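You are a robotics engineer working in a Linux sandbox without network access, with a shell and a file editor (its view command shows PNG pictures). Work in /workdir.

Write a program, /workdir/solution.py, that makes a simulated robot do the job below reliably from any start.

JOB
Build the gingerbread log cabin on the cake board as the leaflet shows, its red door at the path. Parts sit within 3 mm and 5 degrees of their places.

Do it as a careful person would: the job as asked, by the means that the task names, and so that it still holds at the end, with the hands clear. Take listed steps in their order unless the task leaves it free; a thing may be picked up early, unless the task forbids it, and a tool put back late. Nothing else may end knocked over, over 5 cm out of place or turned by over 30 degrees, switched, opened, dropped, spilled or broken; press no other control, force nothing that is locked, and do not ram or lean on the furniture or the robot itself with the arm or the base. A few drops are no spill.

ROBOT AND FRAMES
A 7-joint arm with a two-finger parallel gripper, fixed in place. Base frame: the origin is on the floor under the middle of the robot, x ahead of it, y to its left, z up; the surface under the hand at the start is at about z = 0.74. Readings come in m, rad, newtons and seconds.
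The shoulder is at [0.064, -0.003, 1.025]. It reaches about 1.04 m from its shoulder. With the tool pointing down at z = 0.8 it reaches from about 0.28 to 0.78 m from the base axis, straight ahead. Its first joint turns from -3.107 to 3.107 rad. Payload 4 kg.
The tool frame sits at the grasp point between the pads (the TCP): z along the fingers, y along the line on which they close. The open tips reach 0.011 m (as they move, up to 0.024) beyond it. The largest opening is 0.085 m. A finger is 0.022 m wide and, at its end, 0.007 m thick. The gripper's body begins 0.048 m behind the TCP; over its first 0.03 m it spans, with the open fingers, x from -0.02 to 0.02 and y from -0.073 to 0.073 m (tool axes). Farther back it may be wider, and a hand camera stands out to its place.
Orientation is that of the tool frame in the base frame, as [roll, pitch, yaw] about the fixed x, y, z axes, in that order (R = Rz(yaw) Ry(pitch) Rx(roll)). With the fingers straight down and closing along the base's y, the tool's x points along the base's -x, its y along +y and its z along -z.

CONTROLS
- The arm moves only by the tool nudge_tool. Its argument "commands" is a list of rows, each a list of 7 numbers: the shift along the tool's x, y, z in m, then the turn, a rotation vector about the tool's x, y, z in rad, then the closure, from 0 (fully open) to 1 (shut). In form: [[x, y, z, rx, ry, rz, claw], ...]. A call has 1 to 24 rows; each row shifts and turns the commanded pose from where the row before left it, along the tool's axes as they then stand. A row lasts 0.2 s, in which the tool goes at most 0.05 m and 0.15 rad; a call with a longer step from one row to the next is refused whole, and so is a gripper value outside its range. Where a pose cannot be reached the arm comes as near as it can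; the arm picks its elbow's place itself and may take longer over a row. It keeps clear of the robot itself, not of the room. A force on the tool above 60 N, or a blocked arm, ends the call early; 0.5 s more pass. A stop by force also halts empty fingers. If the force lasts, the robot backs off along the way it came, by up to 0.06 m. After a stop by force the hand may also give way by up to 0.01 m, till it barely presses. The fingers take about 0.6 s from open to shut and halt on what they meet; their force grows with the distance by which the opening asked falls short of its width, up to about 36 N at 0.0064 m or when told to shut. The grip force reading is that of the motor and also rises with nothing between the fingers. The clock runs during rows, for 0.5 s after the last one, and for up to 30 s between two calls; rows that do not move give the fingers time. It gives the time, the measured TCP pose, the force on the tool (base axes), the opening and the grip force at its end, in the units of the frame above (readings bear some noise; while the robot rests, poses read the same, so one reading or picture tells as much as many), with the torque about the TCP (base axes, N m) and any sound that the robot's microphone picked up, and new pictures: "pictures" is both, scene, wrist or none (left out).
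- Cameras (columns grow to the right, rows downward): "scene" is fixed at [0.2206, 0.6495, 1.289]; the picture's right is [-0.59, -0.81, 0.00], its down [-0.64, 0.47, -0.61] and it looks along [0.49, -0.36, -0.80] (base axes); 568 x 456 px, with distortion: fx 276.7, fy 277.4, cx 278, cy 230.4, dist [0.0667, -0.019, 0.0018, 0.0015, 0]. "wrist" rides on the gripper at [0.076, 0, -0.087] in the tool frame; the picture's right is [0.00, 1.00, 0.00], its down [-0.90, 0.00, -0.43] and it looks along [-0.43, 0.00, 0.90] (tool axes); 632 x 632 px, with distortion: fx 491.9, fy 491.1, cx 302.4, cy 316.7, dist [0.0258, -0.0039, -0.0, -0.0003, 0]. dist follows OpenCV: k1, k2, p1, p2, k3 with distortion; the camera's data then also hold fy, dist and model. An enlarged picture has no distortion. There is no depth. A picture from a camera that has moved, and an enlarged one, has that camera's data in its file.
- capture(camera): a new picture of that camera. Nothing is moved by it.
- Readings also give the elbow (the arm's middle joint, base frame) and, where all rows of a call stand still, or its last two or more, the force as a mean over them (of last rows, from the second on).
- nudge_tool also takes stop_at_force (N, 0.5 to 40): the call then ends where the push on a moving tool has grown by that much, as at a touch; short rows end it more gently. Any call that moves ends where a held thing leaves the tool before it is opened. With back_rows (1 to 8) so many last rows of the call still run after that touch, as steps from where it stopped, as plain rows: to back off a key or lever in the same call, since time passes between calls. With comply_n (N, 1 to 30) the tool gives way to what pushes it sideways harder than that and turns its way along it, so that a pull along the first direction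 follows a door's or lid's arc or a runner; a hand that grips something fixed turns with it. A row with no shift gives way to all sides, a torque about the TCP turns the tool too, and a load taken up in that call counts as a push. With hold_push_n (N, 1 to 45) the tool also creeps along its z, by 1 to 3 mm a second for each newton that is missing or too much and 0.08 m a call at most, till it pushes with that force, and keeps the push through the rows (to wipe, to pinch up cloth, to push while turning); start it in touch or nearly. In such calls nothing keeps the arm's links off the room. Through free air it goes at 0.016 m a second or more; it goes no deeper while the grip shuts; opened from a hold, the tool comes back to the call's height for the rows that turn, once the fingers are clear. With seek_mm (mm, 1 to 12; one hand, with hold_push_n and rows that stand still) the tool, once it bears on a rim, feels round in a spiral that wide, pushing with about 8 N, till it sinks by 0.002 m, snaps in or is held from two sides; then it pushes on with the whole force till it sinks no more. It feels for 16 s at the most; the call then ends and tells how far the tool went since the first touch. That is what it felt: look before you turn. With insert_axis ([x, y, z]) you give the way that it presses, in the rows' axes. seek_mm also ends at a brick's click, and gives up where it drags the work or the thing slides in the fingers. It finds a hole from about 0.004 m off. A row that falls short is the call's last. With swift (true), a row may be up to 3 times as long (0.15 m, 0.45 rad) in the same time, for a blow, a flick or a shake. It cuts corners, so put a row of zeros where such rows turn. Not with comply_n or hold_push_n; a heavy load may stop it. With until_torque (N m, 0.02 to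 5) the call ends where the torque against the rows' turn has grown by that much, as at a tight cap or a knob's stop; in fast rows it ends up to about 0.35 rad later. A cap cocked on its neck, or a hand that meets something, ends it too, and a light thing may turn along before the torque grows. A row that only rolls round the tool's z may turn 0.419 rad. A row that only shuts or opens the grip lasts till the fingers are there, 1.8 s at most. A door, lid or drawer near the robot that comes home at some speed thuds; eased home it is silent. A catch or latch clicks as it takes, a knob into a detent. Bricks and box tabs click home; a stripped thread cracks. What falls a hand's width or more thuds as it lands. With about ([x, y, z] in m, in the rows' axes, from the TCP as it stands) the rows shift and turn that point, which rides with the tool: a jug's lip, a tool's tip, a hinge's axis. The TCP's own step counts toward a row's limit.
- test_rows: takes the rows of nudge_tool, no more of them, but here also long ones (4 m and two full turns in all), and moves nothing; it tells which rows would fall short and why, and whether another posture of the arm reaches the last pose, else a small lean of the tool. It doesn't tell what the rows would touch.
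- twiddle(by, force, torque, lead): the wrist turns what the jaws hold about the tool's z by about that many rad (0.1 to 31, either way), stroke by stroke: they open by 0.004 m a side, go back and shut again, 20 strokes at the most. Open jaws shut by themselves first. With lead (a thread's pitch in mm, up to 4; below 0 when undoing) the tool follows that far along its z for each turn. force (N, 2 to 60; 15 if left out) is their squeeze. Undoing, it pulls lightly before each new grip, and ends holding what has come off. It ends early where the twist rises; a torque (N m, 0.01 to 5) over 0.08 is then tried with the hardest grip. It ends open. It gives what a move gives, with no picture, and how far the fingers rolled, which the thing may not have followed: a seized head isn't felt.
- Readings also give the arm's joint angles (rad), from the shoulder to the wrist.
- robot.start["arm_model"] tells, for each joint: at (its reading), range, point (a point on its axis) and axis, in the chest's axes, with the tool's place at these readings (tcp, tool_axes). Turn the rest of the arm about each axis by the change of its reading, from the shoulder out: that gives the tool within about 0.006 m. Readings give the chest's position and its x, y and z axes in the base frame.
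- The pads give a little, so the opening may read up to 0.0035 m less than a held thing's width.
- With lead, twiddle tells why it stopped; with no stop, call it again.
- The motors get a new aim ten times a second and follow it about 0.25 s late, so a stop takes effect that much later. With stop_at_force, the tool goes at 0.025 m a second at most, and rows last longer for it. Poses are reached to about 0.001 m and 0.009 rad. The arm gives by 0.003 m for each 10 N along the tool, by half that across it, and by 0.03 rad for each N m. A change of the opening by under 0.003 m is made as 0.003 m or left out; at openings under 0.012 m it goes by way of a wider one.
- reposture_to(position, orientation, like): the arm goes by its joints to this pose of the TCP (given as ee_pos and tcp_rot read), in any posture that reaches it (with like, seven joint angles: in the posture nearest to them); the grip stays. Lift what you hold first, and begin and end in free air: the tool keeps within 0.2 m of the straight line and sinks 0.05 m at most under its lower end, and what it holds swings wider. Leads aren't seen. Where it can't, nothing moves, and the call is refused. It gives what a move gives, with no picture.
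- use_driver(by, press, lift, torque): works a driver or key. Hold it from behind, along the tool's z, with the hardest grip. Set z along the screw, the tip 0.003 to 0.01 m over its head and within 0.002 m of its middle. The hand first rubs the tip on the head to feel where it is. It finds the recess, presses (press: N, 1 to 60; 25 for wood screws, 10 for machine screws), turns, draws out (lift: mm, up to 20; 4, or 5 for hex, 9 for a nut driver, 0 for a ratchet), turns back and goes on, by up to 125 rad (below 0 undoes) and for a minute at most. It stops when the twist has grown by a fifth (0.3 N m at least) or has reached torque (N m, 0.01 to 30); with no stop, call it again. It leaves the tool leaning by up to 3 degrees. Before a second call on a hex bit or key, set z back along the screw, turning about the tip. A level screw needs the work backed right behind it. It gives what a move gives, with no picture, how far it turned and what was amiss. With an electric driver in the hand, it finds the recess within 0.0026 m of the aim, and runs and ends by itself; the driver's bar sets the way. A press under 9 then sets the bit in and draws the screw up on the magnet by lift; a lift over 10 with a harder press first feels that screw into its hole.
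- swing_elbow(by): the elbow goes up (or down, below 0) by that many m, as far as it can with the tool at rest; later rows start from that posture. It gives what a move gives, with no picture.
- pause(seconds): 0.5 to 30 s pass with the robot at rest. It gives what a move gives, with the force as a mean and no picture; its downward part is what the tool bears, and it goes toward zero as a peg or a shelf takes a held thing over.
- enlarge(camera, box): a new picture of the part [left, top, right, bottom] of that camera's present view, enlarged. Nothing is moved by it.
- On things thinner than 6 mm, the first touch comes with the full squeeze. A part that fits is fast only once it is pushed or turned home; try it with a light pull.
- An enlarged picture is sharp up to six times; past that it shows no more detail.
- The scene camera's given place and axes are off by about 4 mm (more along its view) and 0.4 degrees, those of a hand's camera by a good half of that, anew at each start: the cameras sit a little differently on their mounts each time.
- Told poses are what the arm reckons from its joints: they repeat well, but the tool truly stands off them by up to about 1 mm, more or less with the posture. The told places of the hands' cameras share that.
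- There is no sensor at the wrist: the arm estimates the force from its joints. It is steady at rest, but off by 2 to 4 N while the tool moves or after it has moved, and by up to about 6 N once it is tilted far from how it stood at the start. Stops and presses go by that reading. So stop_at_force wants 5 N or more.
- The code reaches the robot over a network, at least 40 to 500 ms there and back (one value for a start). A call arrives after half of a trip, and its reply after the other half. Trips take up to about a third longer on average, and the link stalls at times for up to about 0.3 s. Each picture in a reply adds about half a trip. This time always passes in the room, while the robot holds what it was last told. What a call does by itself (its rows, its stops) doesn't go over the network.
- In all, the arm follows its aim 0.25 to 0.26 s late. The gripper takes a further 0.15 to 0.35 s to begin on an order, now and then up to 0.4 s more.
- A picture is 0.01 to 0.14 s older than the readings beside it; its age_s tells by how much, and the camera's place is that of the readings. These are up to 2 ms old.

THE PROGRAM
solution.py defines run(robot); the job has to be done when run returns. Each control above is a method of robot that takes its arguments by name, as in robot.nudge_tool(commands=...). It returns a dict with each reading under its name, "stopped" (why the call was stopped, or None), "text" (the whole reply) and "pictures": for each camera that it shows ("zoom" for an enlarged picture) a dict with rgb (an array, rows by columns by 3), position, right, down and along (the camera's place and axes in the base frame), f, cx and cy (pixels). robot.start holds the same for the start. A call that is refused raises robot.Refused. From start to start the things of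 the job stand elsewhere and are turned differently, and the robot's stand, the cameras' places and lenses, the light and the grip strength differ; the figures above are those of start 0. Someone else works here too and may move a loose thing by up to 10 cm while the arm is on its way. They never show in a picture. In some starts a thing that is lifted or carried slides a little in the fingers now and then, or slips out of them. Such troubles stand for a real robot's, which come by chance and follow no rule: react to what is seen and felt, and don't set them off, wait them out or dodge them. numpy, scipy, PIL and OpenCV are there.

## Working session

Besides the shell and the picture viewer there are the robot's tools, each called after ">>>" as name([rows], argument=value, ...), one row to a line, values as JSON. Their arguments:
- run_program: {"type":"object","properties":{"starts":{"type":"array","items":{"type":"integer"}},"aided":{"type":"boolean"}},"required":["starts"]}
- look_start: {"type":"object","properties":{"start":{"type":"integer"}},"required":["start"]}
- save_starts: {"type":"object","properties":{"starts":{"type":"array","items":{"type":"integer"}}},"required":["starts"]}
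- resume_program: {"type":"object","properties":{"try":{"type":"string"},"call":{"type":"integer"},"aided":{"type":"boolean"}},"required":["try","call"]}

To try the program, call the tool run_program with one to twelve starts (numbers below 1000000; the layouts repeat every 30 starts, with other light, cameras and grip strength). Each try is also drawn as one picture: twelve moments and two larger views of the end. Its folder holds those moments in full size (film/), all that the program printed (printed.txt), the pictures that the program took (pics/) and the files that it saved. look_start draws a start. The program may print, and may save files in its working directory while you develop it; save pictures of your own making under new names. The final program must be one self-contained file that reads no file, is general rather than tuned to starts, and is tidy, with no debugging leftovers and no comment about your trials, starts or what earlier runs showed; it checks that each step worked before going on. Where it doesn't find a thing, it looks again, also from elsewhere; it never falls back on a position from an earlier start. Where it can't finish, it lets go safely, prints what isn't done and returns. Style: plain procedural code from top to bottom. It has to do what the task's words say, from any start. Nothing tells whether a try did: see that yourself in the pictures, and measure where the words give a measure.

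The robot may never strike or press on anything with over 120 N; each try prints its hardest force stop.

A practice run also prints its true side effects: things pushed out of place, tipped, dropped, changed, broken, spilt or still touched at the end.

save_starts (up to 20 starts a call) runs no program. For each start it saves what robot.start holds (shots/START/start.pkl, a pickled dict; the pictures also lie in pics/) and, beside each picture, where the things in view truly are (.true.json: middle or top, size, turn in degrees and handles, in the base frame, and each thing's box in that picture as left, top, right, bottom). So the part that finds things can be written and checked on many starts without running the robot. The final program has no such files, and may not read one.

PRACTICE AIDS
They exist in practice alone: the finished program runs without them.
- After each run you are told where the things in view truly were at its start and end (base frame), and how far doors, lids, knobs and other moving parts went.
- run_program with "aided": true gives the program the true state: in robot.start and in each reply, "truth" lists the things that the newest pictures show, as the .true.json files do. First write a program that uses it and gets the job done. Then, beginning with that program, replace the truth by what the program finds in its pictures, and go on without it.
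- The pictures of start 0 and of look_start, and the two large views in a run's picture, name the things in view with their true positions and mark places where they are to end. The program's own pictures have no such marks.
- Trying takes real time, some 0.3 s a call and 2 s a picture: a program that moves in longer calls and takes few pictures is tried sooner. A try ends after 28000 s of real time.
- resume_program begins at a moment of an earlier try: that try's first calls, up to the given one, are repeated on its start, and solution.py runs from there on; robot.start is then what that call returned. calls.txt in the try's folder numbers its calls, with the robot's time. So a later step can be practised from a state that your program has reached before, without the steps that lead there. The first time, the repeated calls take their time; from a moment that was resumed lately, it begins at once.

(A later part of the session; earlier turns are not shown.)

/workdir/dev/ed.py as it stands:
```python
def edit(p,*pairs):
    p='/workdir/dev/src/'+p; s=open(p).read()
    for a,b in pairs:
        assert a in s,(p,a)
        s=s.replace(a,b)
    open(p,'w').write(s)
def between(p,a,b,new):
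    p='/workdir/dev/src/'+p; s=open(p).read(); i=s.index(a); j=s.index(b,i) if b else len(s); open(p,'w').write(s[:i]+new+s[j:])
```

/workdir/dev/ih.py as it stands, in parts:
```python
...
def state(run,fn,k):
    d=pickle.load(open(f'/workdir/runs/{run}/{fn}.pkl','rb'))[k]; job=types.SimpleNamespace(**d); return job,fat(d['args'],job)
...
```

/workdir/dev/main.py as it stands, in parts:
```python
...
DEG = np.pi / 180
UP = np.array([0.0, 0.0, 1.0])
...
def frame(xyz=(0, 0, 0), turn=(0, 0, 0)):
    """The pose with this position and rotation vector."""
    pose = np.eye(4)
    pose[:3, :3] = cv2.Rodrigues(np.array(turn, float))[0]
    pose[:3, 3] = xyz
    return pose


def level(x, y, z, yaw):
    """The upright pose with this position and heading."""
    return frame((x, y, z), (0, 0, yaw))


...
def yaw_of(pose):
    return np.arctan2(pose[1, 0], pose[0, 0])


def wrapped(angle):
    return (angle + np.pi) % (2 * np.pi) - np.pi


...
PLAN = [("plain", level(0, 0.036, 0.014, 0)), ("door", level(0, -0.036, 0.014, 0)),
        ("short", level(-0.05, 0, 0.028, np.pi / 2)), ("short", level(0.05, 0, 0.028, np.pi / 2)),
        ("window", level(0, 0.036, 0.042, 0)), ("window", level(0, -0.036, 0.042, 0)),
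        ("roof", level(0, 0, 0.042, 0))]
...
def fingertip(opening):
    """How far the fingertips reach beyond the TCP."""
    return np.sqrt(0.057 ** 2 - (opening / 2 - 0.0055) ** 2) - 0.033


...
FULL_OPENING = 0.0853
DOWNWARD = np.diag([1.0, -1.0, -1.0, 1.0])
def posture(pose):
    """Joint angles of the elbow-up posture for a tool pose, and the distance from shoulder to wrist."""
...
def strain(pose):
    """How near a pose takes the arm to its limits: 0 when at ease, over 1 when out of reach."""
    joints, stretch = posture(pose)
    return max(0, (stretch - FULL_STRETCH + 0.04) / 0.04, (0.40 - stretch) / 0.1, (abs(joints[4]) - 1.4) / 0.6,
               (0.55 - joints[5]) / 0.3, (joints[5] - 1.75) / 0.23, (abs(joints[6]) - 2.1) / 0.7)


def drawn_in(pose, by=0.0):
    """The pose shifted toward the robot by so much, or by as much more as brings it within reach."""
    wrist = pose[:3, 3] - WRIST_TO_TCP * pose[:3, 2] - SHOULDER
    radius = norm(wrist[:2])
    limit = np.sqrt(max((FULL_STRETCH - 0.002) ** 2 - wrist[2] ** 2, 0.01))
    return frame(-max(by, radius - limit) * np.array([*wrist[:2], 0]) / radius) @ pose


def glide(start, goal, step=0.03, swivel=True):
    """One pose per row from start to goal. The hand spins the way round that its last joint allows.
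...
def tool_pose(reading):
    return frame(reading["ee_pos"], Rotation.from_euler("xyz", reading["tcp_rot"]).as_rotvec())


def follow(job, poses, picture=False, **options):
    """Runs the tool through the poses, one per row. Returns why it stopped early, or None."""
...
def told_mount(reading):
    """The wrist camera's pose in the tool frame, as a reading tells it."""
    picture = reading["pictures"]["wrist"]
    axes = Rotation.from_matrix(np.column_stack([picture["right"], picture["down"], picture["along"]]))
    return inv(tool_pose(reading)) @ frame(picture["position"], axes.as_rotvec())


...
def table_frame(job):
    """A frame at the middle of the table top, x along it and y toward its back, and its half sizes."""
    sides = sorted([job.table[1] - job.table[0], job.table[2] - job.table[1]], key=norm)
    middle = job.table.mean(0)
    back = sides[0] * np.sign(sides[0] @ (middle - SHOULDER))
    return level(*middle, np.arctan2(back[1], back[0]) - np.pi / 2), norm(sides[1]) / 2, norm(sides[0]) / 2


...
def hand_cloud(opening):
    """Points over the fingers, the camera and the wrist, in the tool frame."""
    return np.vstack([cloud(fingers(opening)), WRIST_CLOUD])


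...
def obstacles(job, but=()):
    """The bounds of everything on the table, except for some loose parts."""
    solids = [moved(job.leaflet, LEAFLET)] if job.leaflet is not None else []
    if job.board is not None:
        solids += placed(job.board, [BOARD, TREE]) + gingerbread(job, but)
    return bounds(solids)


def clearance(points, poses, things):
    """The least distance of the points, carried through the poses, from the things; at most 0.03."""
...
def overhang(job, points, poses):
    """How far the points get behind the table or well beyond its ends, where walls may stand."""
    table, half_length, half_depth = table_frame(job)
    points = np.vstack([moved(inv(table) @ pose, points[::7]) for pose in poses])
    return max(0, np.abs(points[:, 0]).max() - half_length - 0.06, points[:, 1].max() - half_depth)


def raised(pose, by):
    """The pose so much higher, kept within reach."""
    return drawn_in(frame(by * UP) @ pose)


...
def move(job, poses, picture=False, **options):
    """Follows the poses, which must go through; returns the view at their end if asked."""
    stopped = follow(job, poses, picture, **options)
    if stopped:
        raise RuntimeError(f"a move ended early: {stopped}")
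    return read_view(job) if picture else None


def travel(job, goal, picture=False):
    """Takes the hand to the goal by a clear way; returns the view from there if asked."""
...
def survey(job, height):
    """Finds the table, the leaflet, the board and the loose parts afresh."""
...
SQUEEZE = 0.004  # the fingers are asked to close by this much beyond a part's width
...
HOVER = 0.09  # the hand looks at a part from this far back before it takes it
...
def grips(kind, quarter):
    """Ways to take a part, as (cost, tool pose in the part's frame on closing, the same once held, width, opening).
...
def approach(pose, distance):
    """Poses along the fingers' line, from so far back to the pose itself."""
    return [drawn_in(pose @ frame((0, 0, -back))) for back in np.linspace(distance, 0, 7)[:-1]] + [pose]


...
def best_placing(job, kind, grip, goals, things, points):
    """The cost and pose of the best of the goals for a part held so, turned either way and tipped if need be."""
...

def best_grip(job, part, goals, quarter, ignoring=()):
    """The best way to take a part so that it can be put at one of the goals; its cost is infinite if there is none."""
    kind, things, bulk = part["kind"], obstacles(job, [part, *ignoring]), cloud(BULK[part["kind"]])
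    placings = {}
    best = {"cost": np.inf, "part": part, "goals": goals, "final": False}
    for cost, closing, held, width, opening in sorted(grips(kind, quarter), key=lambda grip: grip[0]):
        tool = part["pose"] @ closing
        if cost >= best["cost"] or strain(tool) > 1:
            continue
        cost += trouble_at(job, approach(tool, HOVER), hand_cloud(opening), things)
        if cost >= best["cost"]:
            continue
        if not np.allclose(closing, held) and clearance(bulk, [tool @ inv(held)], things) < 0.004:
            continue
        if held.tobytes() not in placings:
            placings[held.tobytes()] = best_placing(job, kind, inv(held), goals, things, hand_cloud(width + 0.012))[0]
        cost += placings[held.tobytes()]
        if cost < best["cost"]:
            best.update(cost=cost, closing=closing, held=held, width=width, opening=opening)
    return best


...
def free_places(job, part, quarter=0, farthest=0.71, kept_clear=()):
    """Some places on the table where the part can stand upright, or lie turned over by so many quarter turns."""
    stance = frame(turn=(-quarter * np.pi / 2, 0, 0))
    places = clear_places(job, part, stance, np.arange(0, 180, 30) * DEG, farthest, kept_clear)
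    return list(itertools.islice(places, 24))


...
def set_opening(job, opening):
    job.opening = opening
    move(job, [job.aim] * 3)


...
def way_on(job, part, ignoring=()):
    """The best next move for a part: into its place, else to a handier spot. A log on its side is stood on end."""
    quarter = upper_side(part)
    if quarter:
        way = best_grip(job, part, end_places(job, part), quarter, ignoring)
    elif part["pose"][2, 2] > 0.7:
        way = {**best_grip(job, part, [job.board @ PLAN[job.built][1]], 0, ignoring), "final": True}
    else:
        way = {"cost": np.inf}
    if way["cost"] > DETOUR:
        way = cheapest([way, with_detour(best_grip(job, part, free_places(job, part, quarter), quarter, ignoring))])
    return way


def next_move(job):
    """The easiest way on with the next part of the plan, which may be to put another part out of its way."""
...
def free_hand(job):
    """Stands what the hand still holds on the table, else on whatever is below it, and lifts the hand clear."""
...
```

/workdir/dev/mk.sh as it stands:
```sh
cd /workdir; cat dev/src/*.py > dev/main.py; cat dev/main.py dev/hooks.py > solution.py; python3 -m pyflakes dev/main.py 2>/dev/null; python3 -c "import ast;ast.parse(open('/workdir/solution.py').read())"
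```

```bash
cd /workdir && cat > dev/t25.py <<'E'
import sys; sys.path.insert(0,'/workdir/dev')
from ih import *
np.set_printoptions(precision=3,suppress=True,linewidth=200)
job,_=state('034_start85','next_move',-1)
part=job.parts[0]; things=M.obstacles(job,[part])
print(M.table_frame(job), job.leaflet[:3,3])
for cost,closing,held,width,opening in M.grips('roof',0):
    tool=part['pose']@closing
    if opening<0.038: continue
    st=M.strain(tool)
    if st>1.8: continue
    poses=M.approach(tool,M.HOVER); pts=M.hand_cloud(opening)
    j,s=M.posture(tool)
    print('pitch %3.0f'%np.degrees(np.arccos(-tool[2,2])),'zaxis',tool[:2,2],'xaxis',tool[:2,0],'strain %.2f %.2f'%(st,max(map(M.strain,poses))),'stretch %.3f'%s,j[4:],'gap %.3f'%M.clearance(pts,poses,things),'over %.3f'%M.overhang(job,pts,poses),
      'place %.1f'%M.best_placing(job,'roof',np.linalg.inv(held),[job.board@M.PLAN[6][1]],things,M.hand_cloud(width+.012))[0],
      'free %.1f'%M.best_placing(job,'roof',np.linalg.inv(held),M.free_places(job,part),things,M.hand_cloud(width+.012))[0])
E
python3 dev/t25.py; cat dev/off.py | head -30
```

```text
(array([[ 0.707,  0.707,  0.   ,  0.648],
       [-0.707,  0.707,  0.   ,  0.296],
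       [ 0.   ,  0.   ,  1.   ,  0.74 ],
       [ 0.   ,  0.   ,  0.   ,  1.   ]]), np.float64(0.4829036070331783), np.float64(0.199707441603906)) [0.643 0.393 0.74 ]
pitch  25 zaxis [ 0.396 -0.148] xaxis [-0.849  0.318] strain 1.12 1.12 stretch 0.732 [0.279 1.235 2.433] gap -0.000 over 0.000 place 0.0 free 0.0
pitch  20 zaxis [ 0.32 -0.12] xaxis [-0.88   0.329] strain 1.68 1.68 stretch 0.754 [0.209 1.397 2.495] gap 0.008 over 0.000 place 0.0 free 0.0
pitch  20 zaxis [ 0.32 -0.12] xaxis [ 0.88  -0.329] strain 1.68 1.68 stretch 0.754 [ 0.209  1.397 -0.647] gap 0.008 over 0.000 place 0.0 free 0.0
pitch  25 zaxis [ 0.396 -0.148] xaxis [ 0.849 -0.318] strain 1.12 1.12 stretch 0.732 [ 0.279  1.235 -0.708] gap -0.000 over 0.000 place 0.0 free 0.0
pitch  30 zaxis [ 0.468 -0.175] xaxis [ 0.811 -0.304] strain 0.58 0.58 stretch 0.710 [ 0.389  0.985 -0.837] gap -0.004 over 0.000 place 0.0 free 0.0
pitch  35 zaxis [ 0.537 -0.201] xaxis [ 0.767 -0.287] strain 0.08 0.08 stretch 0.690 [ 0.529  0.829 -0.987] gap -0.006 over 0.000 place 0.0 free 0.0
pitch  40 zaxis [ 0.602 -0.225] xaxis [ 0.717 -0.269] strain 0.00 0.00 stretch 0.672 [ 0.71   0.716 -1.175] gap -0.009 over 0.000 place 0.0 free 0.0
pitch  45 zaxis [ 0.662 -0.248] xaxis [ 0.662 -0.248] strain 0.00 0.00 stretch 0.655 [ 0.933  0.644 -1.406] gap -0.010 over 0.000 place 0.0 free 0.0
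pitch  50 zaxis [ 0.717 -0.269] xaxis [ 0.602 -0.225] strain 0.00 0.00 stretch 0.640 [ 1.18   0.616 -1.663] gap -0.012 over 0.000 place 0.0 free 0.0
pitch  55 zaxis [ 0.767 -0.287] xaxis [ 0.537 -0.201] strain 0.04 0.09 stretch 0.628 [ 1.423  0.63  -1.914] gap -0.014 over 0.000 place 0.0 free 0.0
pitch  60 zaxis [ 0.811 -0.304] xaxis [ 0.468 -0.175] strain 0.39 0.42 stretch 0.619 [ 1.632  0.679 -2.132] gap -0.015 over 0.000 place 0.1 free 0.0
pitch  40 zaxis [0.225 0.602] xaxis [0.269 0.717] strain 1.63 1.63 stretch 0.752 [-0.669  1.398  1.305] gap 0.030 over 0.000 place inf free 0.0
pitch  45 zaxis [0.248 0.662] xaxis [0.248 0.662] strain 1.45 1.45 stretch 0.745 [-0.763  1.376  1.358] gap 0.030 over 0.000 place inf free 0.0
pitch  50 zaxis [0.269 0.717] xaxis [0.225 0.602] strain 1.31 1.31 stretch 0.740 [-0.858  1.359  1.414] gap 0.030 over 0.000 place inf free 0.0
pitch  55 zaxis [0.287 0.767] xaxis [0.201 0.537] strain 1.21 1.21 stretch 0.735 [-0.955  1.348  1.473] gap 0.030 over 0.000 place inf free 0.0
pitch  60 zaxis [0.304 0.811] xaxis [0.175 0.468] strain 1.15 1.15 stretch 0.733 [-1.067  1.307  1.595] gap 0.030 over 0.000 place inf free 0.0
import sys,glob,json,re,time; sys.path.insert(0,'/workdir/dev')
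import numpy as np, cv2, types
from util import load
src=''.join(open(f).read() for f in sorted(glob.glob('/workdir/dev/src/*.py')))
open('/workdir/dev/main.py','w').write(src.rstrip()+'\n')
import main as M
from main import *
np.set_printoptions(precision=4,suppress=True,linewidth=170)
def truth(s):
    th={}
    for c in ('scene','wrist'):
        for t in json.load(open(f'/workdir/shots/{s%30}/pics/000_{c}.true.json'))['things']: th[(t['name'],tuple(t['centre']))]=t
    return list(th.values())
def newjob():
    return types.SimpleNamespace(mount=np.eye(4),calibrated=False,height=0.74,built=0,held=None,parts=[])
def view_of(job,path,width=0.0853):
    p=load(path); T=np.eye(4); T[:3,:3]=Rotation.from_matrix(np.column_stack([p['right'],p['down'],p['along']])).as_matrix(); T[:3,3]=p['position']
    job.tool=T@inv(CAMERA); job.reading={'pictures':{'wrist':p},'grip_width':width}
    return read_view(job)
def draw(v,solids,others=(),im=None):
    if im is None:
        im=v['rgb'][...,::-1].astype(np.uint8).copy()
        cv2.drawContours(im,cv2.findContours(v['hidden'],cv2.RETR_LIST,cv2.CHAIN_APPROX_SIMPLE)[0],-1,(255,0,255),1)
    pts,e,n,off,ok,sc=match(v,solids,silhouette(v,others),0.0008)
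    for q,o,k in zip(project(v,pts),off,ok):
        cv2.circle(im,tuple(np.round(q*8).astype(int)),7,(0,255,0) if k and abs(o)<0.8+0.0008*sc else (0,0,255),-1,shift=3)
    return im
def wire(im,v,solid,col=(255,255,0)):
    cv2.polylines(im,[cv2.convexHull(project(v,solid).round().astype(np.int32))],True,col,1)
def sheet(ims,cols,size,out):
```

```bash
cd /workdir && ls -t dev/*.py | head -60 | xargs -n1 basename | tr '\n' ' '; echo; grep -l 'next_move' dev/*.py; ls shots | tr '\n' ' '; ls runs/*/next_move.pkl | wc -l; nproc
```

```text
main.py t25.py good_033.py chk.py t42.py t41.py t40.py t39.py t38.py t37.py t36.py t35.py t34.py drops.py t33.py margins.py t32.py t31.py ends.py final.py x3.py x2.py x1.py mkres.py t30.py t29.py t28.py t27.py t26.py hooks.py ed.py ih.py calls.py t24.py t23.py t14.py t22.py t21.py t20.py t19.py t18.py t17.py t16.py t15.py slides.py t13.py t12.py t11.py t10.py state.py replay.py t8.py t9.py t7.py t6.py off.py collect.py lay.py t5.py t4.py 
dev/good_033.py
dev/hooks.py
dev/main.py
dev/t22.py
dev/t24.py
dev/t25.py
dev/t40.py
dev/t42.py
0 1 10 11 12 13 14 15 16 17 18 19 2 3 4 5 6 7 8 9 22
2
```

>>> save_starts(starts=[20,21,22,23,24,25,26,27,28,29])

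```text
shots/20: start.pkl, pics/000_scene.true.json, pics/000_wrist.true.json
shots/21: start.pkl, pics/000_scene.true.json, pics/000_wrist.true.json
shots/22: start.pkl, pics/000_scene.true.json, pics/000_wrist.true.json
shots/23: start.pkl, pics/000_scene.true.json, pics/000_wrist.true.json
shots/24: start.pkl, pics/000_scene.true.json, pics/000_wrist.true.json
shots/25: start.pkl, pics/000_scene.true.json, pics/000_wrist.true.json
shots/26: start.pkl, pics/000_scene.true.json, pics/000_wrist.true.json
shots/27: start.pkl, pics/000_scene.true.json, pics/000_wrist.true.json
shots/28: start.pkl, pics/000_scene.true.json, pics/000_wrist.true.json
shots/29: start.pkl, pics/000_scene.true.json, pics/000_wrist.true.json
```

```bash
cd /workdir && cat dev/t42.py; echo ------; cat dev/t40.py; echo -----; cat dev/t24.py; echo; cat shots/25/pics/000_scene.true.json | head -c 1500
```

```text
import sys,time; sys.path.insert(0,'/workdir/dev')
from ih import *
np.set_printoptions(precision=1,suppress=True,linewidth=220)
for gap in (17,16,15):
  for slide in (0,):
    job,_=state('028_start74','next_move',1)
    door,win=job.parts[1],job.parts[2]
    win['pose']=door['pose']@frame((slide*MM,-(13+gap)*MM,0))
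    t=time.time()
    try:
        w=next_move(job); h=w['held']
        print(gap,slide,w['part']['kind'],w['final'],round(w['cost'],1),'skew',turn_of(w['closing']@inv(h))/DEG,'tip',moved(w['closing'],(0,0,fingertip(.013)))*1000,'pitch',round(np.degrees(np.arccos(-h[2,2]))),w['opening'],round(time.time()-t))
    except RuntimeError as e: print(gap,slide,e)
------
import sys,time; sys.path.insert(0,'/workdir/dev')
from ih import *
np.set_printoptions(precision=1,suppress=True,linewidth=220)
run=sys.argv[1]
for k in map(int,sys.argv[2:]):
    job,_=state(run,'next_move',k)
    print([ (p['kind'],(p['pose'][:3,3]*1000).round(1).tolist(),round(yaw_of(p['pose'])/DEG,1)) for p in job.parts])
    kind=PLAN[job.built][0]
    for p in job.parts:
        if p['kind']==kind:
            t=time.time(); w=way_on(job,p); print('way',w['cost'],w.get('opening'),time.time()-t)
            for o in job.parts:
                if o is not p and norm(o['pose'][:2,3]-p['pose'][:2,3])<.22:
                    then=way_on(job,p,[o]); print('  without',o['kind'],o['pose'][:2,3]*1000,then['cost'],'gap',clearance(cloud(BULK[p['kind']]),[p['pose']],bounds(placed(o['pose'],BULK[o['kind']]))))
                    if np.isfinite(then['cost']):
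                        places=free_places(job,o,0,.85,[hand_room(job,then)]); print('     places',len(places),best_grip(job,o,places,0)['cost'])
-----
import sys; sys.path.insert(0,'/workdir/dev')
from ih import *
np.set_printoptions(precision=2,suppress=True,linewidth=220)
def show(w):
    h=w['held']; print('  ',w['part']['kind'],'final',w['final'],'cost',round(w['cost'],1),'width',w['width'],'tool z',(w['part']['pose']@w['closing'])[:3,2],'goals',len(w['goals']))
for f in sys.argv[1:]:
    d=pickle.load(open(f'runs/{f}/next_move.pkl','rb'))[0]
    job=types.SimpleNamespace(**d); print(f)
    part=[p for p in job.parts if p['kind']=='plain'][0]
    part['pose']=frame((0,0,-0.0075))@part['pose']@frame(turn=(np.pi/2,0,0))
    for k in range(3):
        t=time.time()
        try: w=M.next_move(job)
        except RuntimeError as e: print('  ',e); break
        show(w)
        if w['final']: break
        c,pose=best_placing(job,'plain',inv(w['held']),w['goals'],obstacles(job,[part]),hand_cloud(w['width']+.012))
        print('      to',pose[:3,3],'tool z',(pose@w['held'])[:3,2],posture(pose@w['held'])[0],round(time.time()-t),'s')
        part['pose']=pose
d=pickle.load(open(f'runs/015_start4/next_move.pkl','rb'))[3]; show(M.next_move(types.SimpleNamespace(**d)))

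{"time_s": 0.0, "things": [{"name": "cake board", "centre": [0.58, 0.247, 0.764], "size": [0.22, 0.17, 0.048], "yaw": -55.0, "tilt": 0, "foot_top_z": [0.74, 0.788], "box": [244, 281, 311, 319]}, {"name": "door log", "centre": [0.435, 0.399, 0.754], "size": [0.144, 0.013, 0.028], "yaw": -30.0, "tilt": 0, "foot_top_z": [0.74, 0.768], "box": [217, 282, 250, 291]}, {"name": "long log", "centre": [0.755, 0.051, 0.754], "size": [0.144, 0.013, 0.028], "yaw": 150.0, "tilt": 0, "foot_top_z": [0.74, 0.768], "box": [324, 306, 365, 317]}, {"name": "short log", "centre": [0.341, 0.51, 0.754], "size": [0.116, 0.013, 0.028], "yaw": 145.0, "tilt": 0, "foot_top_z": [0.74, 0.768], "box": [196, 275, 220, 284]}, {"name": "window log", "centre": [0.371, 0.374, 0.754], "size": [0.144, 0.013, 0.028], "yaw": -53.0, "tilt": 0, "foot_top_z": [0.74, 0.768], "box": [207, 285, 235, 300]}, {"name": "short log", "centre": [0.901, -0.014, 0.754], "size": [0.116, 0.013, 0.028], "yaw": -44.0, "tilt": 0, "foot_top_z": [0.74, 0.768], "box": [370, 304, 406, 319]}, {"name": "window log", "centre": [0.494, 0.465, 0.754], "size": [0.144, 0.013, 0.028], "yaw": -59.0, "tilt": 0, "foot_top_z": [0.74, 0.768], "box": [231, 270, 255, 283]}, {"name": "cabin roof", "centre": [0.886, 0.168, 0.784], "size": [0.144, 0.126, 0.089], "yaw": -20.0, "tilt": 0, "foot_top_z": [0.74, 0.829], "box": [328, 271, 372, 299]}, {"name": "cabin leaflet", "centre": [0.687, 0.432, 0.888], "size": [0.42, 0.115, 0.296], "yaw": -48.0, "tilt": 0, 
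```

```bash
cd /workdir && cat dev/mkres.py | head -40; cat dev/mkdrop.sh; grep -n "def grips" -A28 dev/src/h_handle.py
```

```text
"""mkres.py RUN FN K BODY : solution.py that resumes with the job state of that call"""
import sys,pickle,base64
run,fn,k,body=sys.argv[1:]
d=pickle.load(open(f'/workdir/runs/{run}/{fn}.pkl','rb'))[int(k)]
keep={a:d[a] for a in 'tool aim opening mount calibrated height table leaflet board parts held built'.split()}
print(d['name'],d['reading']['time_s'],d['built'])
open('/workdir/solution.py','w').write(open('/workdir/dev/main.py').read()+f"\nimport pickle,base64\n_STATE=pickle.loads(base64.b64decode({base64.b64encode(pickle.dumps(keep))!r}))\n"+open(body).read())
# mkdrop.sh SEED WHICH COUNT MODES
cd /workdir; sh dev/mk.sh; echo "_SEED, _WHICH, _COUNT, _MODES = $1, $2, $3, $4" >> solution.py; cat dev/drops.py >> solution.py
10:def grips(kind, quarter):
11-    """Ways to take a part, as (cost, tool pose in the part's frame on closing, the same once held, width, opening).
12-
13-    The roof is held by its chimney. A log is held by its faces from the top, or from so many quarter turns round it.
14-    Leaning about the line between the pads costs little. A log that is hemmed in or out of reach is taken off its
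15-    middle, higher up, or with the pads askew, so that it turns into them as they close.
16-    """
17-    width, lowest = (0.023, 0.063) if kind == "roof" else (0.028, -0.003) if quarter % 2 else (0.013, -0.008)
18-    around = frame(turn=(quarter * np.pi / 2, 0, 0))
19-    best_pitch, sides, stances = 25, (0, 90, 180, 270), [(0, 0, 0, 0)]
20-    if kind != "roof":
21-        best_pitch, sides = 45 * (quarter % 2), (0, 180)
22-        stances += [(0, 0, shift, 0) for shift in (-0.016, 0.016) + (-0.03, 0.03) * (kind != "short")]
23-    if kind != "roof" and quarter == 0:
24-        stances += [(roll, slew, 0, 0) for roll in (0, -8, 8, -16, 16, -24, 24, -30, 30)
25-                    for slew in (0, -15, 15, -30, 30) if roll or slew] + [(0, 0, 0, 0.009)]
26-    for (roll, slew, shift, rise), side, pitch in itertools.product(stances, sides, range(-25, 61, 5)):
27-        lean = level(0, 0, 0, side * DEG) @ frame(turn=(0, -pitch * DEG, 0)) @ DOWNWARD @ frame(-fingertip(width) * UP)
28-        height = lowest + rise + 0.011 * abs(np.sin(pitch * DEG))
29-        askew = frame((shift, 0, height + 0.012 * abs(np.sin(roll * DEG))), (roll * DEG, 0, slew * DEG))
30-        closing, held = around @ askew @ lean, around @ frame((shift, 0, height)) @ lean
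31-        cost = abs(pitch - best_pitch) / (40 if pitch > 0 else 15) + 0.5 * (side % 180 > 0)
32-        cost += (2 + abs(roll) / 8 + abs(slew) / 12) * bool(roll or slew) + abs(shift) / 0.01 + rise / 0.004
33-        for play in (16, 11, 7):
34-            opening = width + MM * round(play + 20 * (abs(np.sin(roll * DEG)) + abs(np.sin(slew * DEG))))
35-            yield cost + (16 - play) ** 2 / 150, closing, held, width, opening
36-
37-
38-def approach(pose, distance):
```

```bash
cd /workdir && cat > dev/x4.py <<'E'

def run(robot):
    start = tool_pose(robot.start)
    job = types.SimpleNamespace(robot=robot, reading=robot.start, tool=start, aim=start, opening=FULL_OPENING,
                                mount=told_mount(robot.start), calibrated=False, height=0.74,
                                table=None, leaflet=None, board=None, parts=[], belied=[], held=None, built=0)
    free_hand(job); survey(job, 0.56)
    part = [p for p in job.parts if p["kind"] == "roof"][0]
    def true():
        t = job.reading["truth"]; t = t["things"] if isinstance(t, dict) else t
        return [x for x in t if x["name"] == "cabin roof"][0]
    def say(tag):
        t = true(); print(f"   {tag}: width {job.reading['grip_width']*1000:.1f} force {job.reading['finger_force']:.0f} yaw {t['yaw']} tilt {t['tilt']} at {t['centre']} F {job.reading['contact_force']}")
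    way = way_on(job, part); width = 0.023
    side = [s for s in (0, 180) if (part["pose"] @ level(0, 0, 0, s * DEG))[:2, 0] @ part["pose"][:2, 3] > 0][0]
    for roll, slew, pitch in ((0, 8, 35), (0, -15, 35), (0, 25, 35), (0, -15, 50), (5, 0, 35), (-10, 0, 35)):
        lean = level(0, 0, 0, side * DEG) @ frame(turn=(0, -pitch * DEG, 0)) @ DOWNWARD @ frame(-fingertip(width) * UP)
        height = 0.063 + 0.011 * abs(np.sin(pitch * DEG))
        closing = frame((0, 0, height + 0.012 * abs(np.sin(roll * DEG))), (roll * DEG, 0, slew * DEG)) @ lean
        poses = approach(part["pose"] @ closing, HOVER)
        print(roll, slew, pitch, "strain %.2f" % max(map(strain, poses)), "gap %.3f" % clearance(hand_cloud(0.05), poses, obstacles(job, [part])))
        if max(map(strain, poses)) > 1 or clearance(hand_cloud(0.05), poses, obstacles(job, [part])) < 0.002: continue
        job.opening = 0.05
        travel(job, poses[0])
        move(job, poses[1:], True, stop_at_force=10); say("before")
        set_opening(job, width - SQUEEZE); move(job, [job.aim], True); say("closed")
        base = job.aim
        move(job, [raised(base, r) for r in (0.002, 0.006, 0.012, 0.02)], True); say("lifted")
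        move(job, [job.aim] * 10, True); say("later ")
        follow(job, [raised(base, r) for r in np.linspace(0.02, -0.002, 12)], stop_at_force=10)
        set_opening(job, 0.05)
        move(job, approach(job.aim, 0.07)[::-1], True); say("left  ")
        t = true(); old = yaw_of(part["pose"])
        part["pose"] = level(*t["centre"][:2], job.height, old + wrapped(2 * (t["yaw"] * DEG - old)) / 2)
E
cat dev/main.py dev/x4.py > solution.py; python3 -c "import ast;ast.parse(open('solution.py').read())" && echo ok
```

```text
ok
```

>>> run_program(starts=[17,50], aided=true)

```text
start 17: the program ran to its end; ended at 158 s after 58 calls; force stops 0; side effects: none; picture: runs/036_start17/film.png
truly, at the start (base frame, m): cake board middle [0.514, 0.322, 0.764], turned -45.0 degrees; door log middle [0.298, 0.454, 0.754], turned -56.0 degrees; long log middle [0.501, 0.157, 0.754], turned -37.0 degrees; short log middle [0.199, 0.578, 0.754], turned -97.0 degrees; window log middle [0.268, 0.395, 0.754], turned -53.0 degrees; short log middle [0.751, 0.0, 0.754], turned -121.0 degrees; window log middle [0.331, 0.644, 0.754], turned 23.0 degrees; cabin roof middle [0.687, 0.131, 0.784], turned 46.0 degrees; cabin leaflet middle [0.646, 0.432, 0.888], turned -44.0 degrees
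truly, at the end (base frame, m): cake board middle [0.514, 0.322, 0.764], turned -45.0 degrees; door log middle [0.298, 0.454, 0.754], turned -56.0 degrees; long log middle [0.501, 0.157, 0.754], turned -37.0 degrees; short log middle [0.199, 0.578, 0.754], turned -97.0 degrees; window log middle [0.268, 0.395, 0.754], turned -53.0 degrees; short log middle [0.751, 0.0, 0.754], turned -121.0 degrees; window log middle [0.331, 0.644, 0.754], turned 23.0 degrees; cabin roof middle [0.691, 0.134, 0.784], turned 39.0 degrees; cabin leaflet middle [0.646, 0.432, 0.888], turned -44.0 degrees
0 8 35 strain 0.00 gap 0.030
   before: width 50.0 force 0 yaw 46.0 tilt 0 at [0.687, 0.131, 0.784] F [0.3, 0.6, 4.3]
   closed: width 24.4 force 14 yaw 48.0 tilt 0 at [0.687, 0.131, 0.784] F [0.5, 0.4, 4.7]
   lifted: width 24.4 force 13 yaw 48.0 tilt 0 at [0.687, 0.131, 0.804] F [-0.7, 0.3, -0.3]
   later : width 24.4 force 13 yaw 48.0 tilt 0 at [0.687, 0.131, 0.804] F [-0.6, 0.3, -0.2]
   left  : width 49.6 force 0 yaw 48.0 tilt 0 at [0.688, 0.132, 0.784] F [-1.1, 1.3, 2.9]
0 -15 35 strain 0.84 gap 0.030
   before: width 49.6 force 0 yaw 48.0 tilt 0 at [0.688, 0.132, 0.784] F [-2.4, -2.0, 3.4]
   closed: width 24.4 force 14 yaw 39.0 tilt 0 at [0.688, 0.133, 0.784] F [-1.6, -1.4, 3.3]
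   lifted: width 24.4 force 14 yaw 39.0 tilt 0 at [0.688, 0.133, 0.804] F [0.6, -0.3, 0.0]
   later : width 24.4 force 14 yaw 39.0 tilt 0 at [0.688, 0.133, 0.804] F [0.6, -0.2, 0.2]
   left  : width 49.6 force 0 yaw 39.0 tilt 0 at [0.689, 0.133, 0.784] F [0.4, 0.2, 1.3]
0 25 35 strain 0.00 gap 0.030
   before: width 49.6 force 0 yaw 39.0 tilt 0 at [0.689, 0.133, 0.784] F [0.5, -1.4, 3.2]
   closed: width 29.3 force 22 yaw 39.0 tilt 0 at [0.69, 0.133, 0.784] F [0.3, -0.8, 3.7]
   lifted: width 29.3 force 22 yaw 39.0 tilt 0 at [0.69, 0.133, 0.805] F [-0.8, 1.6, -0.9]
   later : width 29.3 force 22 yaw 39.0 tilt 0 at [0.69, 0.133, 0.804] F [-0.9, 1.6, -0.7]
   left  : width 50.4 force 0 yaw 39.0 tilt 0 at [0.69, 0.133, 0.784] F [1.7, 1.7, 3.7]
0 -15 50 strain 2.07 gap 0.030
5 0 35 strain 0.19 gap 0.030
   before: width 50.4 force 0 yaw 39.0 tilt 0 at [0.69, 0.133, 0.784] F [-0.4, -0.9, 3.9]
   closed: width 23.7 force 12 yaw 39.0 tilt 1 at [0.691, 0.133, 0.785] F [0.3, -0.9, 4.7]
   lifted: width 23.2 force 12 yaw 39.0 tilt 2 at [0.69, 0.134, 0.805] F [1.3, -2.2, 0.6]
   later : width 23.2 force 12 yaw 39.0 tilt 2 at [0.69, 0.133, 0.804] F [1.6, -1.7, 0.5]
   left  : width 50.0 force 0 yaw 39.0 tilt 0 at [0.691, 0.134, 0.784] F [-0.9, 2.6, 3.3]
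-10 0 35 strain 1.20 gap 0.030

start 50: the program ran to its end; ended at 177 s after 64 calls; force stops 0; side effects: none; picture: runs/036_start50/film.png
truly, at the start (base frame, m): cake board middle [0.538, 0.277, 0.764], turned -46.0 degrees; door log middle [0.337, 0.452, 0.754], turned -37.0 degrees; long log middle [0.565, 0.065, 0.754], turned -47.0 degrees; short log middle [0.205, 0.507, 0.754], turned -29.0 degrees; window log middle [0.209, 0.422, 0.754], turned 132.0 degrees; short log middle [0.805, 0.012, 0.754], turned 17.0 degrees; window log middle [0.428, 0.532, 0.754], turned 12.0 degrees; cabin roof middle [0.697, 0.132, 0.784], turned -51.0 degrees; cabin leaflet middle [0.678, 0.385, 0.888], turned -46.0 degrees
truly, at the end (base frame, m): cake board middle [0.538, 0.277, 0.764], turned -46.0 degrees; door log middle [0.337, 0.452, 0.754], turned -37.0 degrees; long log middle [0.565, 0.065, 0.754], turned -47.0 degrees; short log middle [0.205, 0.507, 0.754], turned -29.0 degrees; window log middle [0.209, 0.422, 0.754], turned 132.0 degrees; short log middle [0.805, 0.012, 0.754], turned 17.0 degrees; window log middle [0.428, 0.532, 0.754], turned 12.0 degrees; cabin roof middle [0.705, 0.131, 0.784], turned -57.0 degrees; cabin leaflet middle [0.678, 0.385, 0.888], turned -46.0 degrees
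0 8 35 strain 0.00 gap 0.030
   before: width 50.0 force 0 yaw -51.0 tilt 0 at [0.697, 0.132, 0.784] F [-0.5, 0.4, 0.3]
   closed: width 24.1 force 17 yaw -49.0 tilt 0 at [0.697, 0.13, 0.784] F [-0.6, 1.1, 0.1]
   lifted: width 23.7 force 17 yaw -47.0 tilt 0 at [0.697, 0.131, 0.804] F [-0.5, -0.3, -2.3]
   later : width 23.7 force 17 yaw -47.0 tilt 0 at [0.697, 0.131, 0.804] F [-0.5, -0.3, -2.3]
   left  : width 50.0 force 0 yaw -47.0 tilt 0 at [0.697, 0.131, 0.784] F [0.0, 0.3, -1.2]
0 -15 35 strain 0.00 gap 0.030
   before: width 50.0 force 0 yaw -47.0 tilt 0 at [0.697, 0.131, 0.784] F [-0.1, -0.6, -0.3]
   closed: width 24.1 force 17 yaw -56.0 tilt 0 at [0.699, 0.129, 0.785] F [-1.7, -0.2, -0.2]
   lifted: width 24.1 force 16 yaw -56.0 tilt 0 at [0.698, 0.13, 0.804] F [-1.2, 0.1, -2.5]
   later : width 24.1 force 17 yaw -56.0 tilt 0 at [0.698, 0.13, 0.804] F [-1.1, 0.2, -2.6]
   left  : width 50.3 force 0 yaw -56.0 tilt 0 at [0.699, 0.129, 0.784] F [0.1, -0.1, -1.7]
0 25 35 strain 0.00 gap 0.030
   before: width 50.3 force 0 yaw -56.0 tilt 0 at [0.699, 0.129, 0.784] F [-1.6, -0.4, 0.2]
   closed: width 29.2 force 27 yaw -56.0 tilt 0 at [0.699, 0.128, 0.784] F [-2.3, -0.1, 0.7]
   lifted: width 28.9 force 26 yaw -56.0 tilt 0 at [0.699, 0.128, 0.804] F [-1.0, -0.5, -2.9]
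   later : width 28.9 force 26 yaw -56.0 tilt 0 at [0.699, 0.128, 0.804] F [-1.0, -0.5, -3.0]
   left  : width 50.0 force 0 yaw -56.0 tilt 0 at [0.699, 0.129, 0.784] F [-0.1, -1.1, -0.8]
0 -15 50 strain 0.10 gap -0.003
5 0 35 strain 0.00 gap 0.030
   before: width 50.0 force 0 yaw -56.0 tilt 0 at [0.699, 0.129, 0.784] F [-0.2, 0.5, 0.3]
   closed: width 23.3 force 16 yaw -55.0 tilt 2 at [0.7, 0.129, 0.786] F [0.8, 0.0, 2.5]
   lifted: width 23.3 force 15 yaw -55.0 tilt 3 at [0.699, 0.129, 0.804] F [0.0, -0.7, -0.7]
   later : width 23.3 force 15 yaw -55.0 tilt 3 at [0.699, 0.129, 0.804] F [0.1, -0.7, -0.8]
   left  : width 49.6 force 0 yaw -56.0 tilt 0 at [0.701, 0.129, 0.784] F [0.5, -0.8, -0.9]
-10 0 35 strain 0.05 gap 0.030
   before: width 49.6 force 0 yaw -56.0 tilt 0 at [0.701, 0.129, 0.784] F [-0.8, -0.2, -0.6]
   closed: width 25.2 force 22 yaw -57.0 tilt 2 at [0.701, 0.128, 0.786] F [-0.6, -0.9, 1.7]
   lifted: width 23.3 force 18 yaw -57.0 tilt 7 at [0.704, 0.13, 0.803] F [-1.8, -0.3, -2.9]
   later : width 23.3 force 17 yaw -57.0 tilt 7 at [0.704, 0.13, 0.803] F [-1.8, -0.3, -2.9]
   left  : width 49.6 force 0 yaw -57.0 tilt 0 at [0.705, 0.131, 0.784] F [-0.8, -0.6, -1.9]
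```

```bash
cd /workdir && python3 - <<'E'
s=open('dev/x4.py').read()
s=s.replace("width = 0.023","width = 0.031")
s=s.replace("for roll, slew, pitch in ((0, 8, 35), (0, -15, 35), (0, 25, 35), (0, -15, 50), (5, 0, 35), (-10, 0, 35)):","for roll, slew, pitch in ((0, 45, 25), (0, -45, 25), (0, 45, 40), (0, -45, 40), (0, 45, 58), (0, -45, 58), (0, 48, 45), (0, -48, 45)):")
s=s.replace('''move(job, [job.aim] * 10, True); say("later ")''','''here = job.aim; up = raised(base, 0.1); far = drawn_in(up, 0.08)
        move(job, glide(here, up, 0.025) + glide(up, far, 0.025) + glide(far, up, 0.025) + glide(up, here, 0.025), True); say("later ")''')
open('dev/x4.py','w').write(s)
E
cat dev/main.py dev/x4.py > solution.py; python3 -c "import ast;ast.parse(open('solution.py').read())" && echo ok
```

```text
ok
```

>>> run_program(starts=[17,50], aided=true)

```text
start 17: the program crashed; ended at 182 s after 66 calls; force stops 0; side effects: none; picture: runs/037_start17/film.png
truly, at the start (base frame, m): cake board middle [0.514, 0.322, 0.764], turned -45.0 degrees; door log middle [0.298, 0.454, 0.754], turned -56.0 degrees; long log middle [0.501, 0.157, 0.754], turned -37.0 degrees; short log middle [0.199, 0.578, 0.754], turned -97.0 degrees; window log middle [0.268, 0.395, 0.754], turned -53.0 degrees; short log middle [0.751, 0.0, 0.754], turned -121.0 degrees; window log middle [0.331, 0.644, 0.754], turned 23.0 degrees; cabin roof middle [0.687, 0.131, 0.784], turned 46.0 degrees; cabin leaflet middle [0.646, 0.432, 0.888], turned -44.0 degrees
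truly, at the end (base frame, m): cake board middle [0.514, 0.322, 0.764], turned -45.0 degrees; door log middle [0.298, 0.454, 0.754], turned -56.0 degrees; long log middle [0.501, 0.157, 0.754], turned -37.0 degrees; short log middle [0.199, 0.578, 0.754], turned -97.0 degrees; window log middle [0.268, 0.395, 0.754], turned -53.0 degrees; short log middle [0.751, 0.0, 0.754], turned -121.0 degrees; window log middle [0.331, 0.644, 0.754], turned 23.0 degrees; cabin roof middle [0.683, 0.142, 0.784], turned 40.0 degrees; cabin leaflet middle [0.646, 0.432, 0.888], turned -44.0 degrees
0 at [0.687, 0.131, 0.784] F [-2.5, -1.3, 2.4]
   closed: width 32.3 force 13 yaw 46.0 tilt 0 at [0.687, 0.132, 0.785] F [-1.9, -0.2, 2.1]
   lifted: width 32.3 force 13 yaw 46.0 tilt 0 at [0.687, 0.132, 0.804] F [-1.0, -2.4, 1.9]
   later : width 32.3 force 13 yaw 46.0 tilt 0 at [0.687, 0.132, 0.804] F [-0.4, -1.8, 3.1]
   left  : width 50.0 force 0 yaw 46.0 tilt 0 at [0.688, 0.131, 0.784] F [1.5, -2.4, 1.7]
0 45 40 strain 0.00 gap 0.030
   before: width 50.0 force 0 yaw 46.0 tilt 0 at [0.688, 0.131, 0.784] F [-0.5, 1.0, 5.7]
   closed: width 32.8 force 12 yaw 46.0 tilt 0 at [0.688, 0.131, 0.784] F [-0.3, 1.4, 5.7]
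   lifted: width 32.8 force 13 yaw 46.0 tilt 0 at [0.688, 0.131, 0.804] F [0.6, 0.9, 0.7]
   later : width 32.8 force 13 yaw 46.0 tilt 0 at [0.688, 0.131, 0.804] F [0.3, 2.5, 3.5]
   left  : width 50.0 force 0 yaw 46.0 tilt 0 at [0.688, 0.131, 0.784] F [-1.4, 2.4, 3.6]
0 -45 40 strain 1.54 gap 0.030
0 45 58 strain 0.17 gap 0.030
   before: width 50.0 force 0 yaw 46.0 tilt 0 at [0.688, 0.131, 0.784] F [-1.1, 0.6, 5.0]
   closed: width 30.4 force 10 yaw 46.0 tilt 0 at [0.687, 0.132, 0.785] F [-1.5, 0.2, 5.2]
   lifted: width 30.4 force 10 yaw 46.0 tilt 0 at [0.688, 0.132, 0.804] F [0.3, 2.8, 1.9]
   later : width 30.4 force 10 yaw 46.0 tilt 0 at [0.688, 0.132, 0.804] F [0.1, 2.2, 3.9]
   left  : width 50.0 force 0 yaw 46.0 tilt 0 at [0.688, 0.132, 0.784] F [0.3, 1.0, 5.6]
0 -45 58 strain 2.28 gap 0.030
0 48 45 strain 0.00 gap 0.030
   before: width 50.0 force 0 yaw 46.0 tilt 0 at [0.688, 0.132, 0.784] F [0.5, -0.6, 5.0]
   closed: width 31.6 force 12 yaw 46.0 tilt 0 at [0.687, 0.133, 0.784] F [0.6, -0.6, 4.8]
   lifted: width 31.6 force 12 yaw 46.0 tilt 0 at [0.687, 0.133, 0.805] F [0.8, 2.2, 1.0]
Traceback (most recent call last):
  File "solution.py", line 1433, in run
    move(job, glide(here, up, 0.025) + glide(up, far, 0.025) + glide(far, up, 0.025) + glide(up, here, 0.025), True); say("later ")
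    ~~~~^^^^^^^^^^^^^^^^^^^^^^^^^^^^^^^^^^^^^^^^^^^^^^^^^^^^^^^^^^^^^^^^^^^^^^^^^^^^^^^^^^^^^^^^^^^^^^^^^^^^^^^^^^^^
  File "solution.py", line 709, in move
    raise RuntimeError(f"a move ended early: {stopped}")
RuntimeError: a move ended early: stopped in row 4: the held thing left the tool; the commanded pose is now the measured one

start 50: the program ran to its end; ended at 140 s after 46 calls; force stops 0; side effects: none; picture: runs/037_start50/film.png
truly, at the start (base frame, m): cake board middle [0.538, 0.277, 0.764], turned -46.0 degrees; door log middle [0.337, 0.452, 0.754], turned -37.0 degrees; long log middle [0.565, 0.065, 0.754], turned -47.0 degrees; short log middle [0.205, 0.507, 0.754], turned -29.0 degrees; window log middle [0.209, 0.422, 0.754], turned 132.0 degrees; short log middle [0.805, 0.012, 0.754], turned 17.0 degrees; window log middle [0.428, 0.532, 0.754], turned 12.0 degrees; cabin roof middle [0.697, 0.132, 0.784], turned -51.0 degrees; cabin leaflet middle [0.678, 0.385, 0.888], turned -46.0 degrees
truly, at the end (base frame, m): cake board middle [0.538, 0.277, 0.764], turned -46.0 degrees; door log middle [0.337, 0.452, 0.754], turned -37.0 degrees; long log middle [0.565, 0.065, 0.754], turned -47.0 degrees; short log middle [0.205, 0.507, 0.754], turned -29.0 degrees; window log middle [0.209, 0.422, 0.754], turned 132.0 degrees; short log middle [0.805, 0.012, 0.754], turned 17.0 degrees; window log middle [0.428, 0.532, 0.754], turned 12.0 degrees; cabin roof middle [0.699, 0.128, 0.784], turned -51.0 degrees; cabin leaflet middle [0.678, 0.385, 0.888], turned -46.0 degrees
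0 45 25 strain 0.42 gap 0.030
   before: width 50.0 force 0 yaw -51.0 tilt 0 at [0.697, 0.132, 0.784] F [-0.3, 0.1, -0.7]
   closed: width 32.6 force 18 yaw -51.0 tilt 0 at [0.697, 0.13, 0.785] F [-0.2, -0.8, 1.2]
   lifted: width 32.6 force 17 yaw -51.0 tilt 0 at [0.697, 0.13, 0.805] F [-1.4, 0.1, -2.0]
   later : width 32.6 force 17 yaw -51.0 tilt 0 at [0.697, 0.13, 0.804] F [-1.8, 0.3, -1.9]
   left  : width 49.6 force 0 yaw -51.0 tilt 0 at [0.698, 0.129, 0.784] F [-0.4, -0.2, -0.1]
0 -45 25 strain 0.95 gap 0.023
   before: width 49.6 force 0 yaw -51.0 tilt 0 at [0.698, 0.129, 0.784] F [-1.1, 0.1, 0.4]
   closed: width 32.6 force 18 yaw -51.0 tilt 0 at [0.699, 0.129, 0.785] F [0.3, 0.8, 0.7]
   lifted: width 32.6 force 17 yaw -51.0 tilt 0 at [0.699, 0.129, 0.805] F [0.0, 0.3, -1.9]
   later : width 32.6 force 16 yaw -51.0 tilt 0 at [0.699, 0.129, 0.804] F [0.7, 0.6, -1.2]
   left  : width 49.6 force 0 yaw -51.0 tilt 0 at [0.699, 0.129, 0.784] F [0.7, 0.3, -0.5]
0 45 40 strain 0.85 gap 0.030
   before: width 49.6 force 0 yaw -51.0 tilt 0 at [0.699, 0.129, 0.784] F [-1.5, -1.0, -1.0]
   closed: width 32.6 force 18 yaw -51.0 tilt 0 at [0.699, 0.128, 0.784] F [-2.5, -1.8, -1.8]
   lifted: width 32.6 force 19 yaw -51.0 tilt 0 at [0.699, 0.128, 0.804] F [-1.7, -1.1, -3.3]
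   later : width 32.6 force 19 yaw -51.0 tilt 0 at [0.699, 0.128, 0.804] F [-1.3, -0.9, -2.7]
   left  : width 49.6 force 0 yaw -51.0 tilt 0 at [0.699, 0.128, 0.784] F [-1.0, -0.6, -2.1]
0 -45 40 strain 1.45 gap -0.018
0 45 58 strain 1.89 gap 0.030
0 -45 58 strain 2.43 gap -0.032
0 48 45 strain 1.64 gap 0.030
0 -48 45 strain 1.98 gap -0.024
```

```bash
cd /workdir && grep -al "left the tool\|left the fingers" runs/*_start17/log.txt runs/*_start17/printed.txt 2>/dev/null; python3 - <<'E'
import sys
sys.path.insert(0,'/workdir/dev')
from ed import *
edit('h_handle.py',
('def grips(kind, quarter):','def grips(kind, quarter, final):'),
('''    The roof is held by its chimney. A log is held by its faces from the top, or from so many quarter turns round it.
    Leaning about the line between the pads costs little. A log that is hemmed in or out of reach is taken off its
    middle, higher up, or with the pads askew, so that it turns into them as they close.
    """
    width, lowest = (0.023, 0.063) if kind == "roof" else (0.028, -0.003) if quarter % 2 else (0.013, -0.008)
''','''    The roof is held by its chimney's faces or, if it is only to be moved on the table, across the chimney's corners.
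    A log is held by its faces from the top, or from so many quarter turns round it.
    Leaning about the line between the pads costs little. A log that is hemmed in or out of reach is taken off its
    middle, higher up, or with the pads askew, so that it turns into them as they close.
    """
    faces, lowest = (0.023, 0.063) if kind == "roof" else (0.028, -0.003) if quarter % 2 else (0.013, -0.008)
'''),
('best_pitch, sides, stances = 25, (0, 90, 180, 270), [(0, 0, 0, 0)]','best_pitch, sides, stances = 25, range(0, 360, 90 if final else 45), [(0, 0, 0, 0)]'),
('''range(-25, 61, 5)):
        lean =''','''range(-25, 61, 5)):
        width = 0.031 if side % 90 else faces
        lean ='''),
('+ 0.5 * (side % 180 > 0)\n','+ 0.5 * (side % 180 > 0) + 2 * (side % 90 > 0)\n'),
('def best_grip(job, part, goals, quarter, ignoring=()):','def best_grip(job, part, goals, quarter, ignoring=(), final=False):'),
('"goals": goals, "final": False}','"goals": goals, "final": final}'),
('sorted(grips(kind, quarter), key','sorted(grips(kind, quarter, final), key'),
('way = {**best_grip(job, part, [job.board @ PLAN[job.built][1]], 0, ignoring), "final": True}','way = best_grip(job, part, [job.board @ PLAN[job.built][1]], 0, ignoring, True)'),
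)
E
sh dev/mk.sh; awk 'length>120' dev/main.py; diff dev/good_033.py dev/main.py
cat > dev/t43.py <<'E'
import sys,time; sys.path.insert(0,'/workdir/dev')
from ih import *
np.set_printoptions(precision=1,suppress=True,linewidth=220)
for run in ('034_start85','034_start55','034_start25'):
    job,_=state(run,'next_move',-1 if run!='034_start25' else -3)
    for k in range(4):
        t=time.time(); w=next_move(job); part=w['part']
        print(run,part['kind'],part['pose'][:2,3]*1000,round(yaw_of(part['pose'])/DEG),'final',w['final'],'cost %.1f'%w['cost'],w['width'],'pitch',round(np.degrees(np.arccos(-w['held'][2,2]))),'%.1fs'%(time.time()-t))
        if w['final']: break
        c,pose=best_placing(job,part['kind'],inv(w['held']),w['goals'],obstacles(job,[part]),hand_cloud(w['width']+.012)); part['pose']=pose
E
python3 dev/t43.py
```

```text
runs/016_start17/log.txt
runs/017_start17/log.txt
runs/016_start17/printed.txt
runs/017_start17/printed.txt
runs/037_start17/printed.txt
1011c1011
< def grips(kind, quarter):
---
> def grips(kind, quarter, final):
1014c1014,1015
<     The roof is held by its chimney. A log is held by its faces from the top, or from so many quarter turns round it.
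---
>     The roof is held by its chimney's faces or, if it is only to be moved on the table, across the chimney's corners.
>     A log is held by its faces from the top, or from so many quarter turns round it.
1018c1019
<     width, lowest = (0.023, 0.063) if kind == "roof" else (0.028, -0.003) if quarter % 2 else (0.013, -0.008)
---
>     faces, lowest = (0.023, 0.063) if kind == "roof" else (0.028, -0.003) if quarter % 2 else (0.013, -0.008)
1020c1021
<     best_pitch, sides, stances = 25, (0, 90, 180, 270), [(0, 0, 0, 0)]
---
>     best_pitch, sides, stances = 25, range(0, 360, 90 if final else 45), [(0, 0, 0, 0)]
1027a1029
>         width = 0.031 if side % 90 else faces
1032c1034
<         cost = abs(pitch - best_pitch) / (40 if pitch > 0 else 15) + 0.5 * (side % 180 > 0)
---
>         cost = abs(pitch - best_pitch) / (40 if pitch > 0 else 15) + 0.5 * (side % 180 > 0) + 2 * (side % 90 > 0)
1068c1070
< def best_grip(job, part, goals, quarter, ignoring=()):
---
> def best_grip(job, part, goals, quarter, ignoring=(), final=False):
1072,1073c1074,1075
<     best = {"cost": np.inf, "part": part, "goals": goals, "final": False}
<     for cost, closing, held, width, opening in sorted(grips(kind, quarter), key=lambda grip: grip[0]):
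---
>     best = {"cost": np.inf, "part": part, "goals": goals, "final": final}
>     for cost, closing, held, width, opening in sorted(grips(kind, quarter, final), key=lambda grip: grip[0]):
1313c1315
<         way = {**best_grip(job, part, [job.board @ PLAN[job.built][1]], 0, ignoring), "final": True}
---
>         way = best_grip(job, part, [job.board @ PLAN[job.built][1]], 0, ignoring, True)
034_start85 roof [885.6 167.8] 159 final False cost 5.6 0.031 pitch 30 0.4s
034_start85 roof [748.9  89.9] -165 final True cost 0.1 0.023 pitch 25 0.0s
034_start55 roof [886.4 169.3] 160 final False cost 5.6 0.031 pitch 30 0.4s
034_start55 roof [760.6  78.2] -165 final True cost 0.0 0.023 pitch 25 0.0s
034_start25 roof [887.3 168.8] 159 final False cost 5.6 0.031 pitch 30 0.4s
034_start25 roof [765.1  70.7] -165 final True cost 0.0 0.023 pitch 25 0.0s
```

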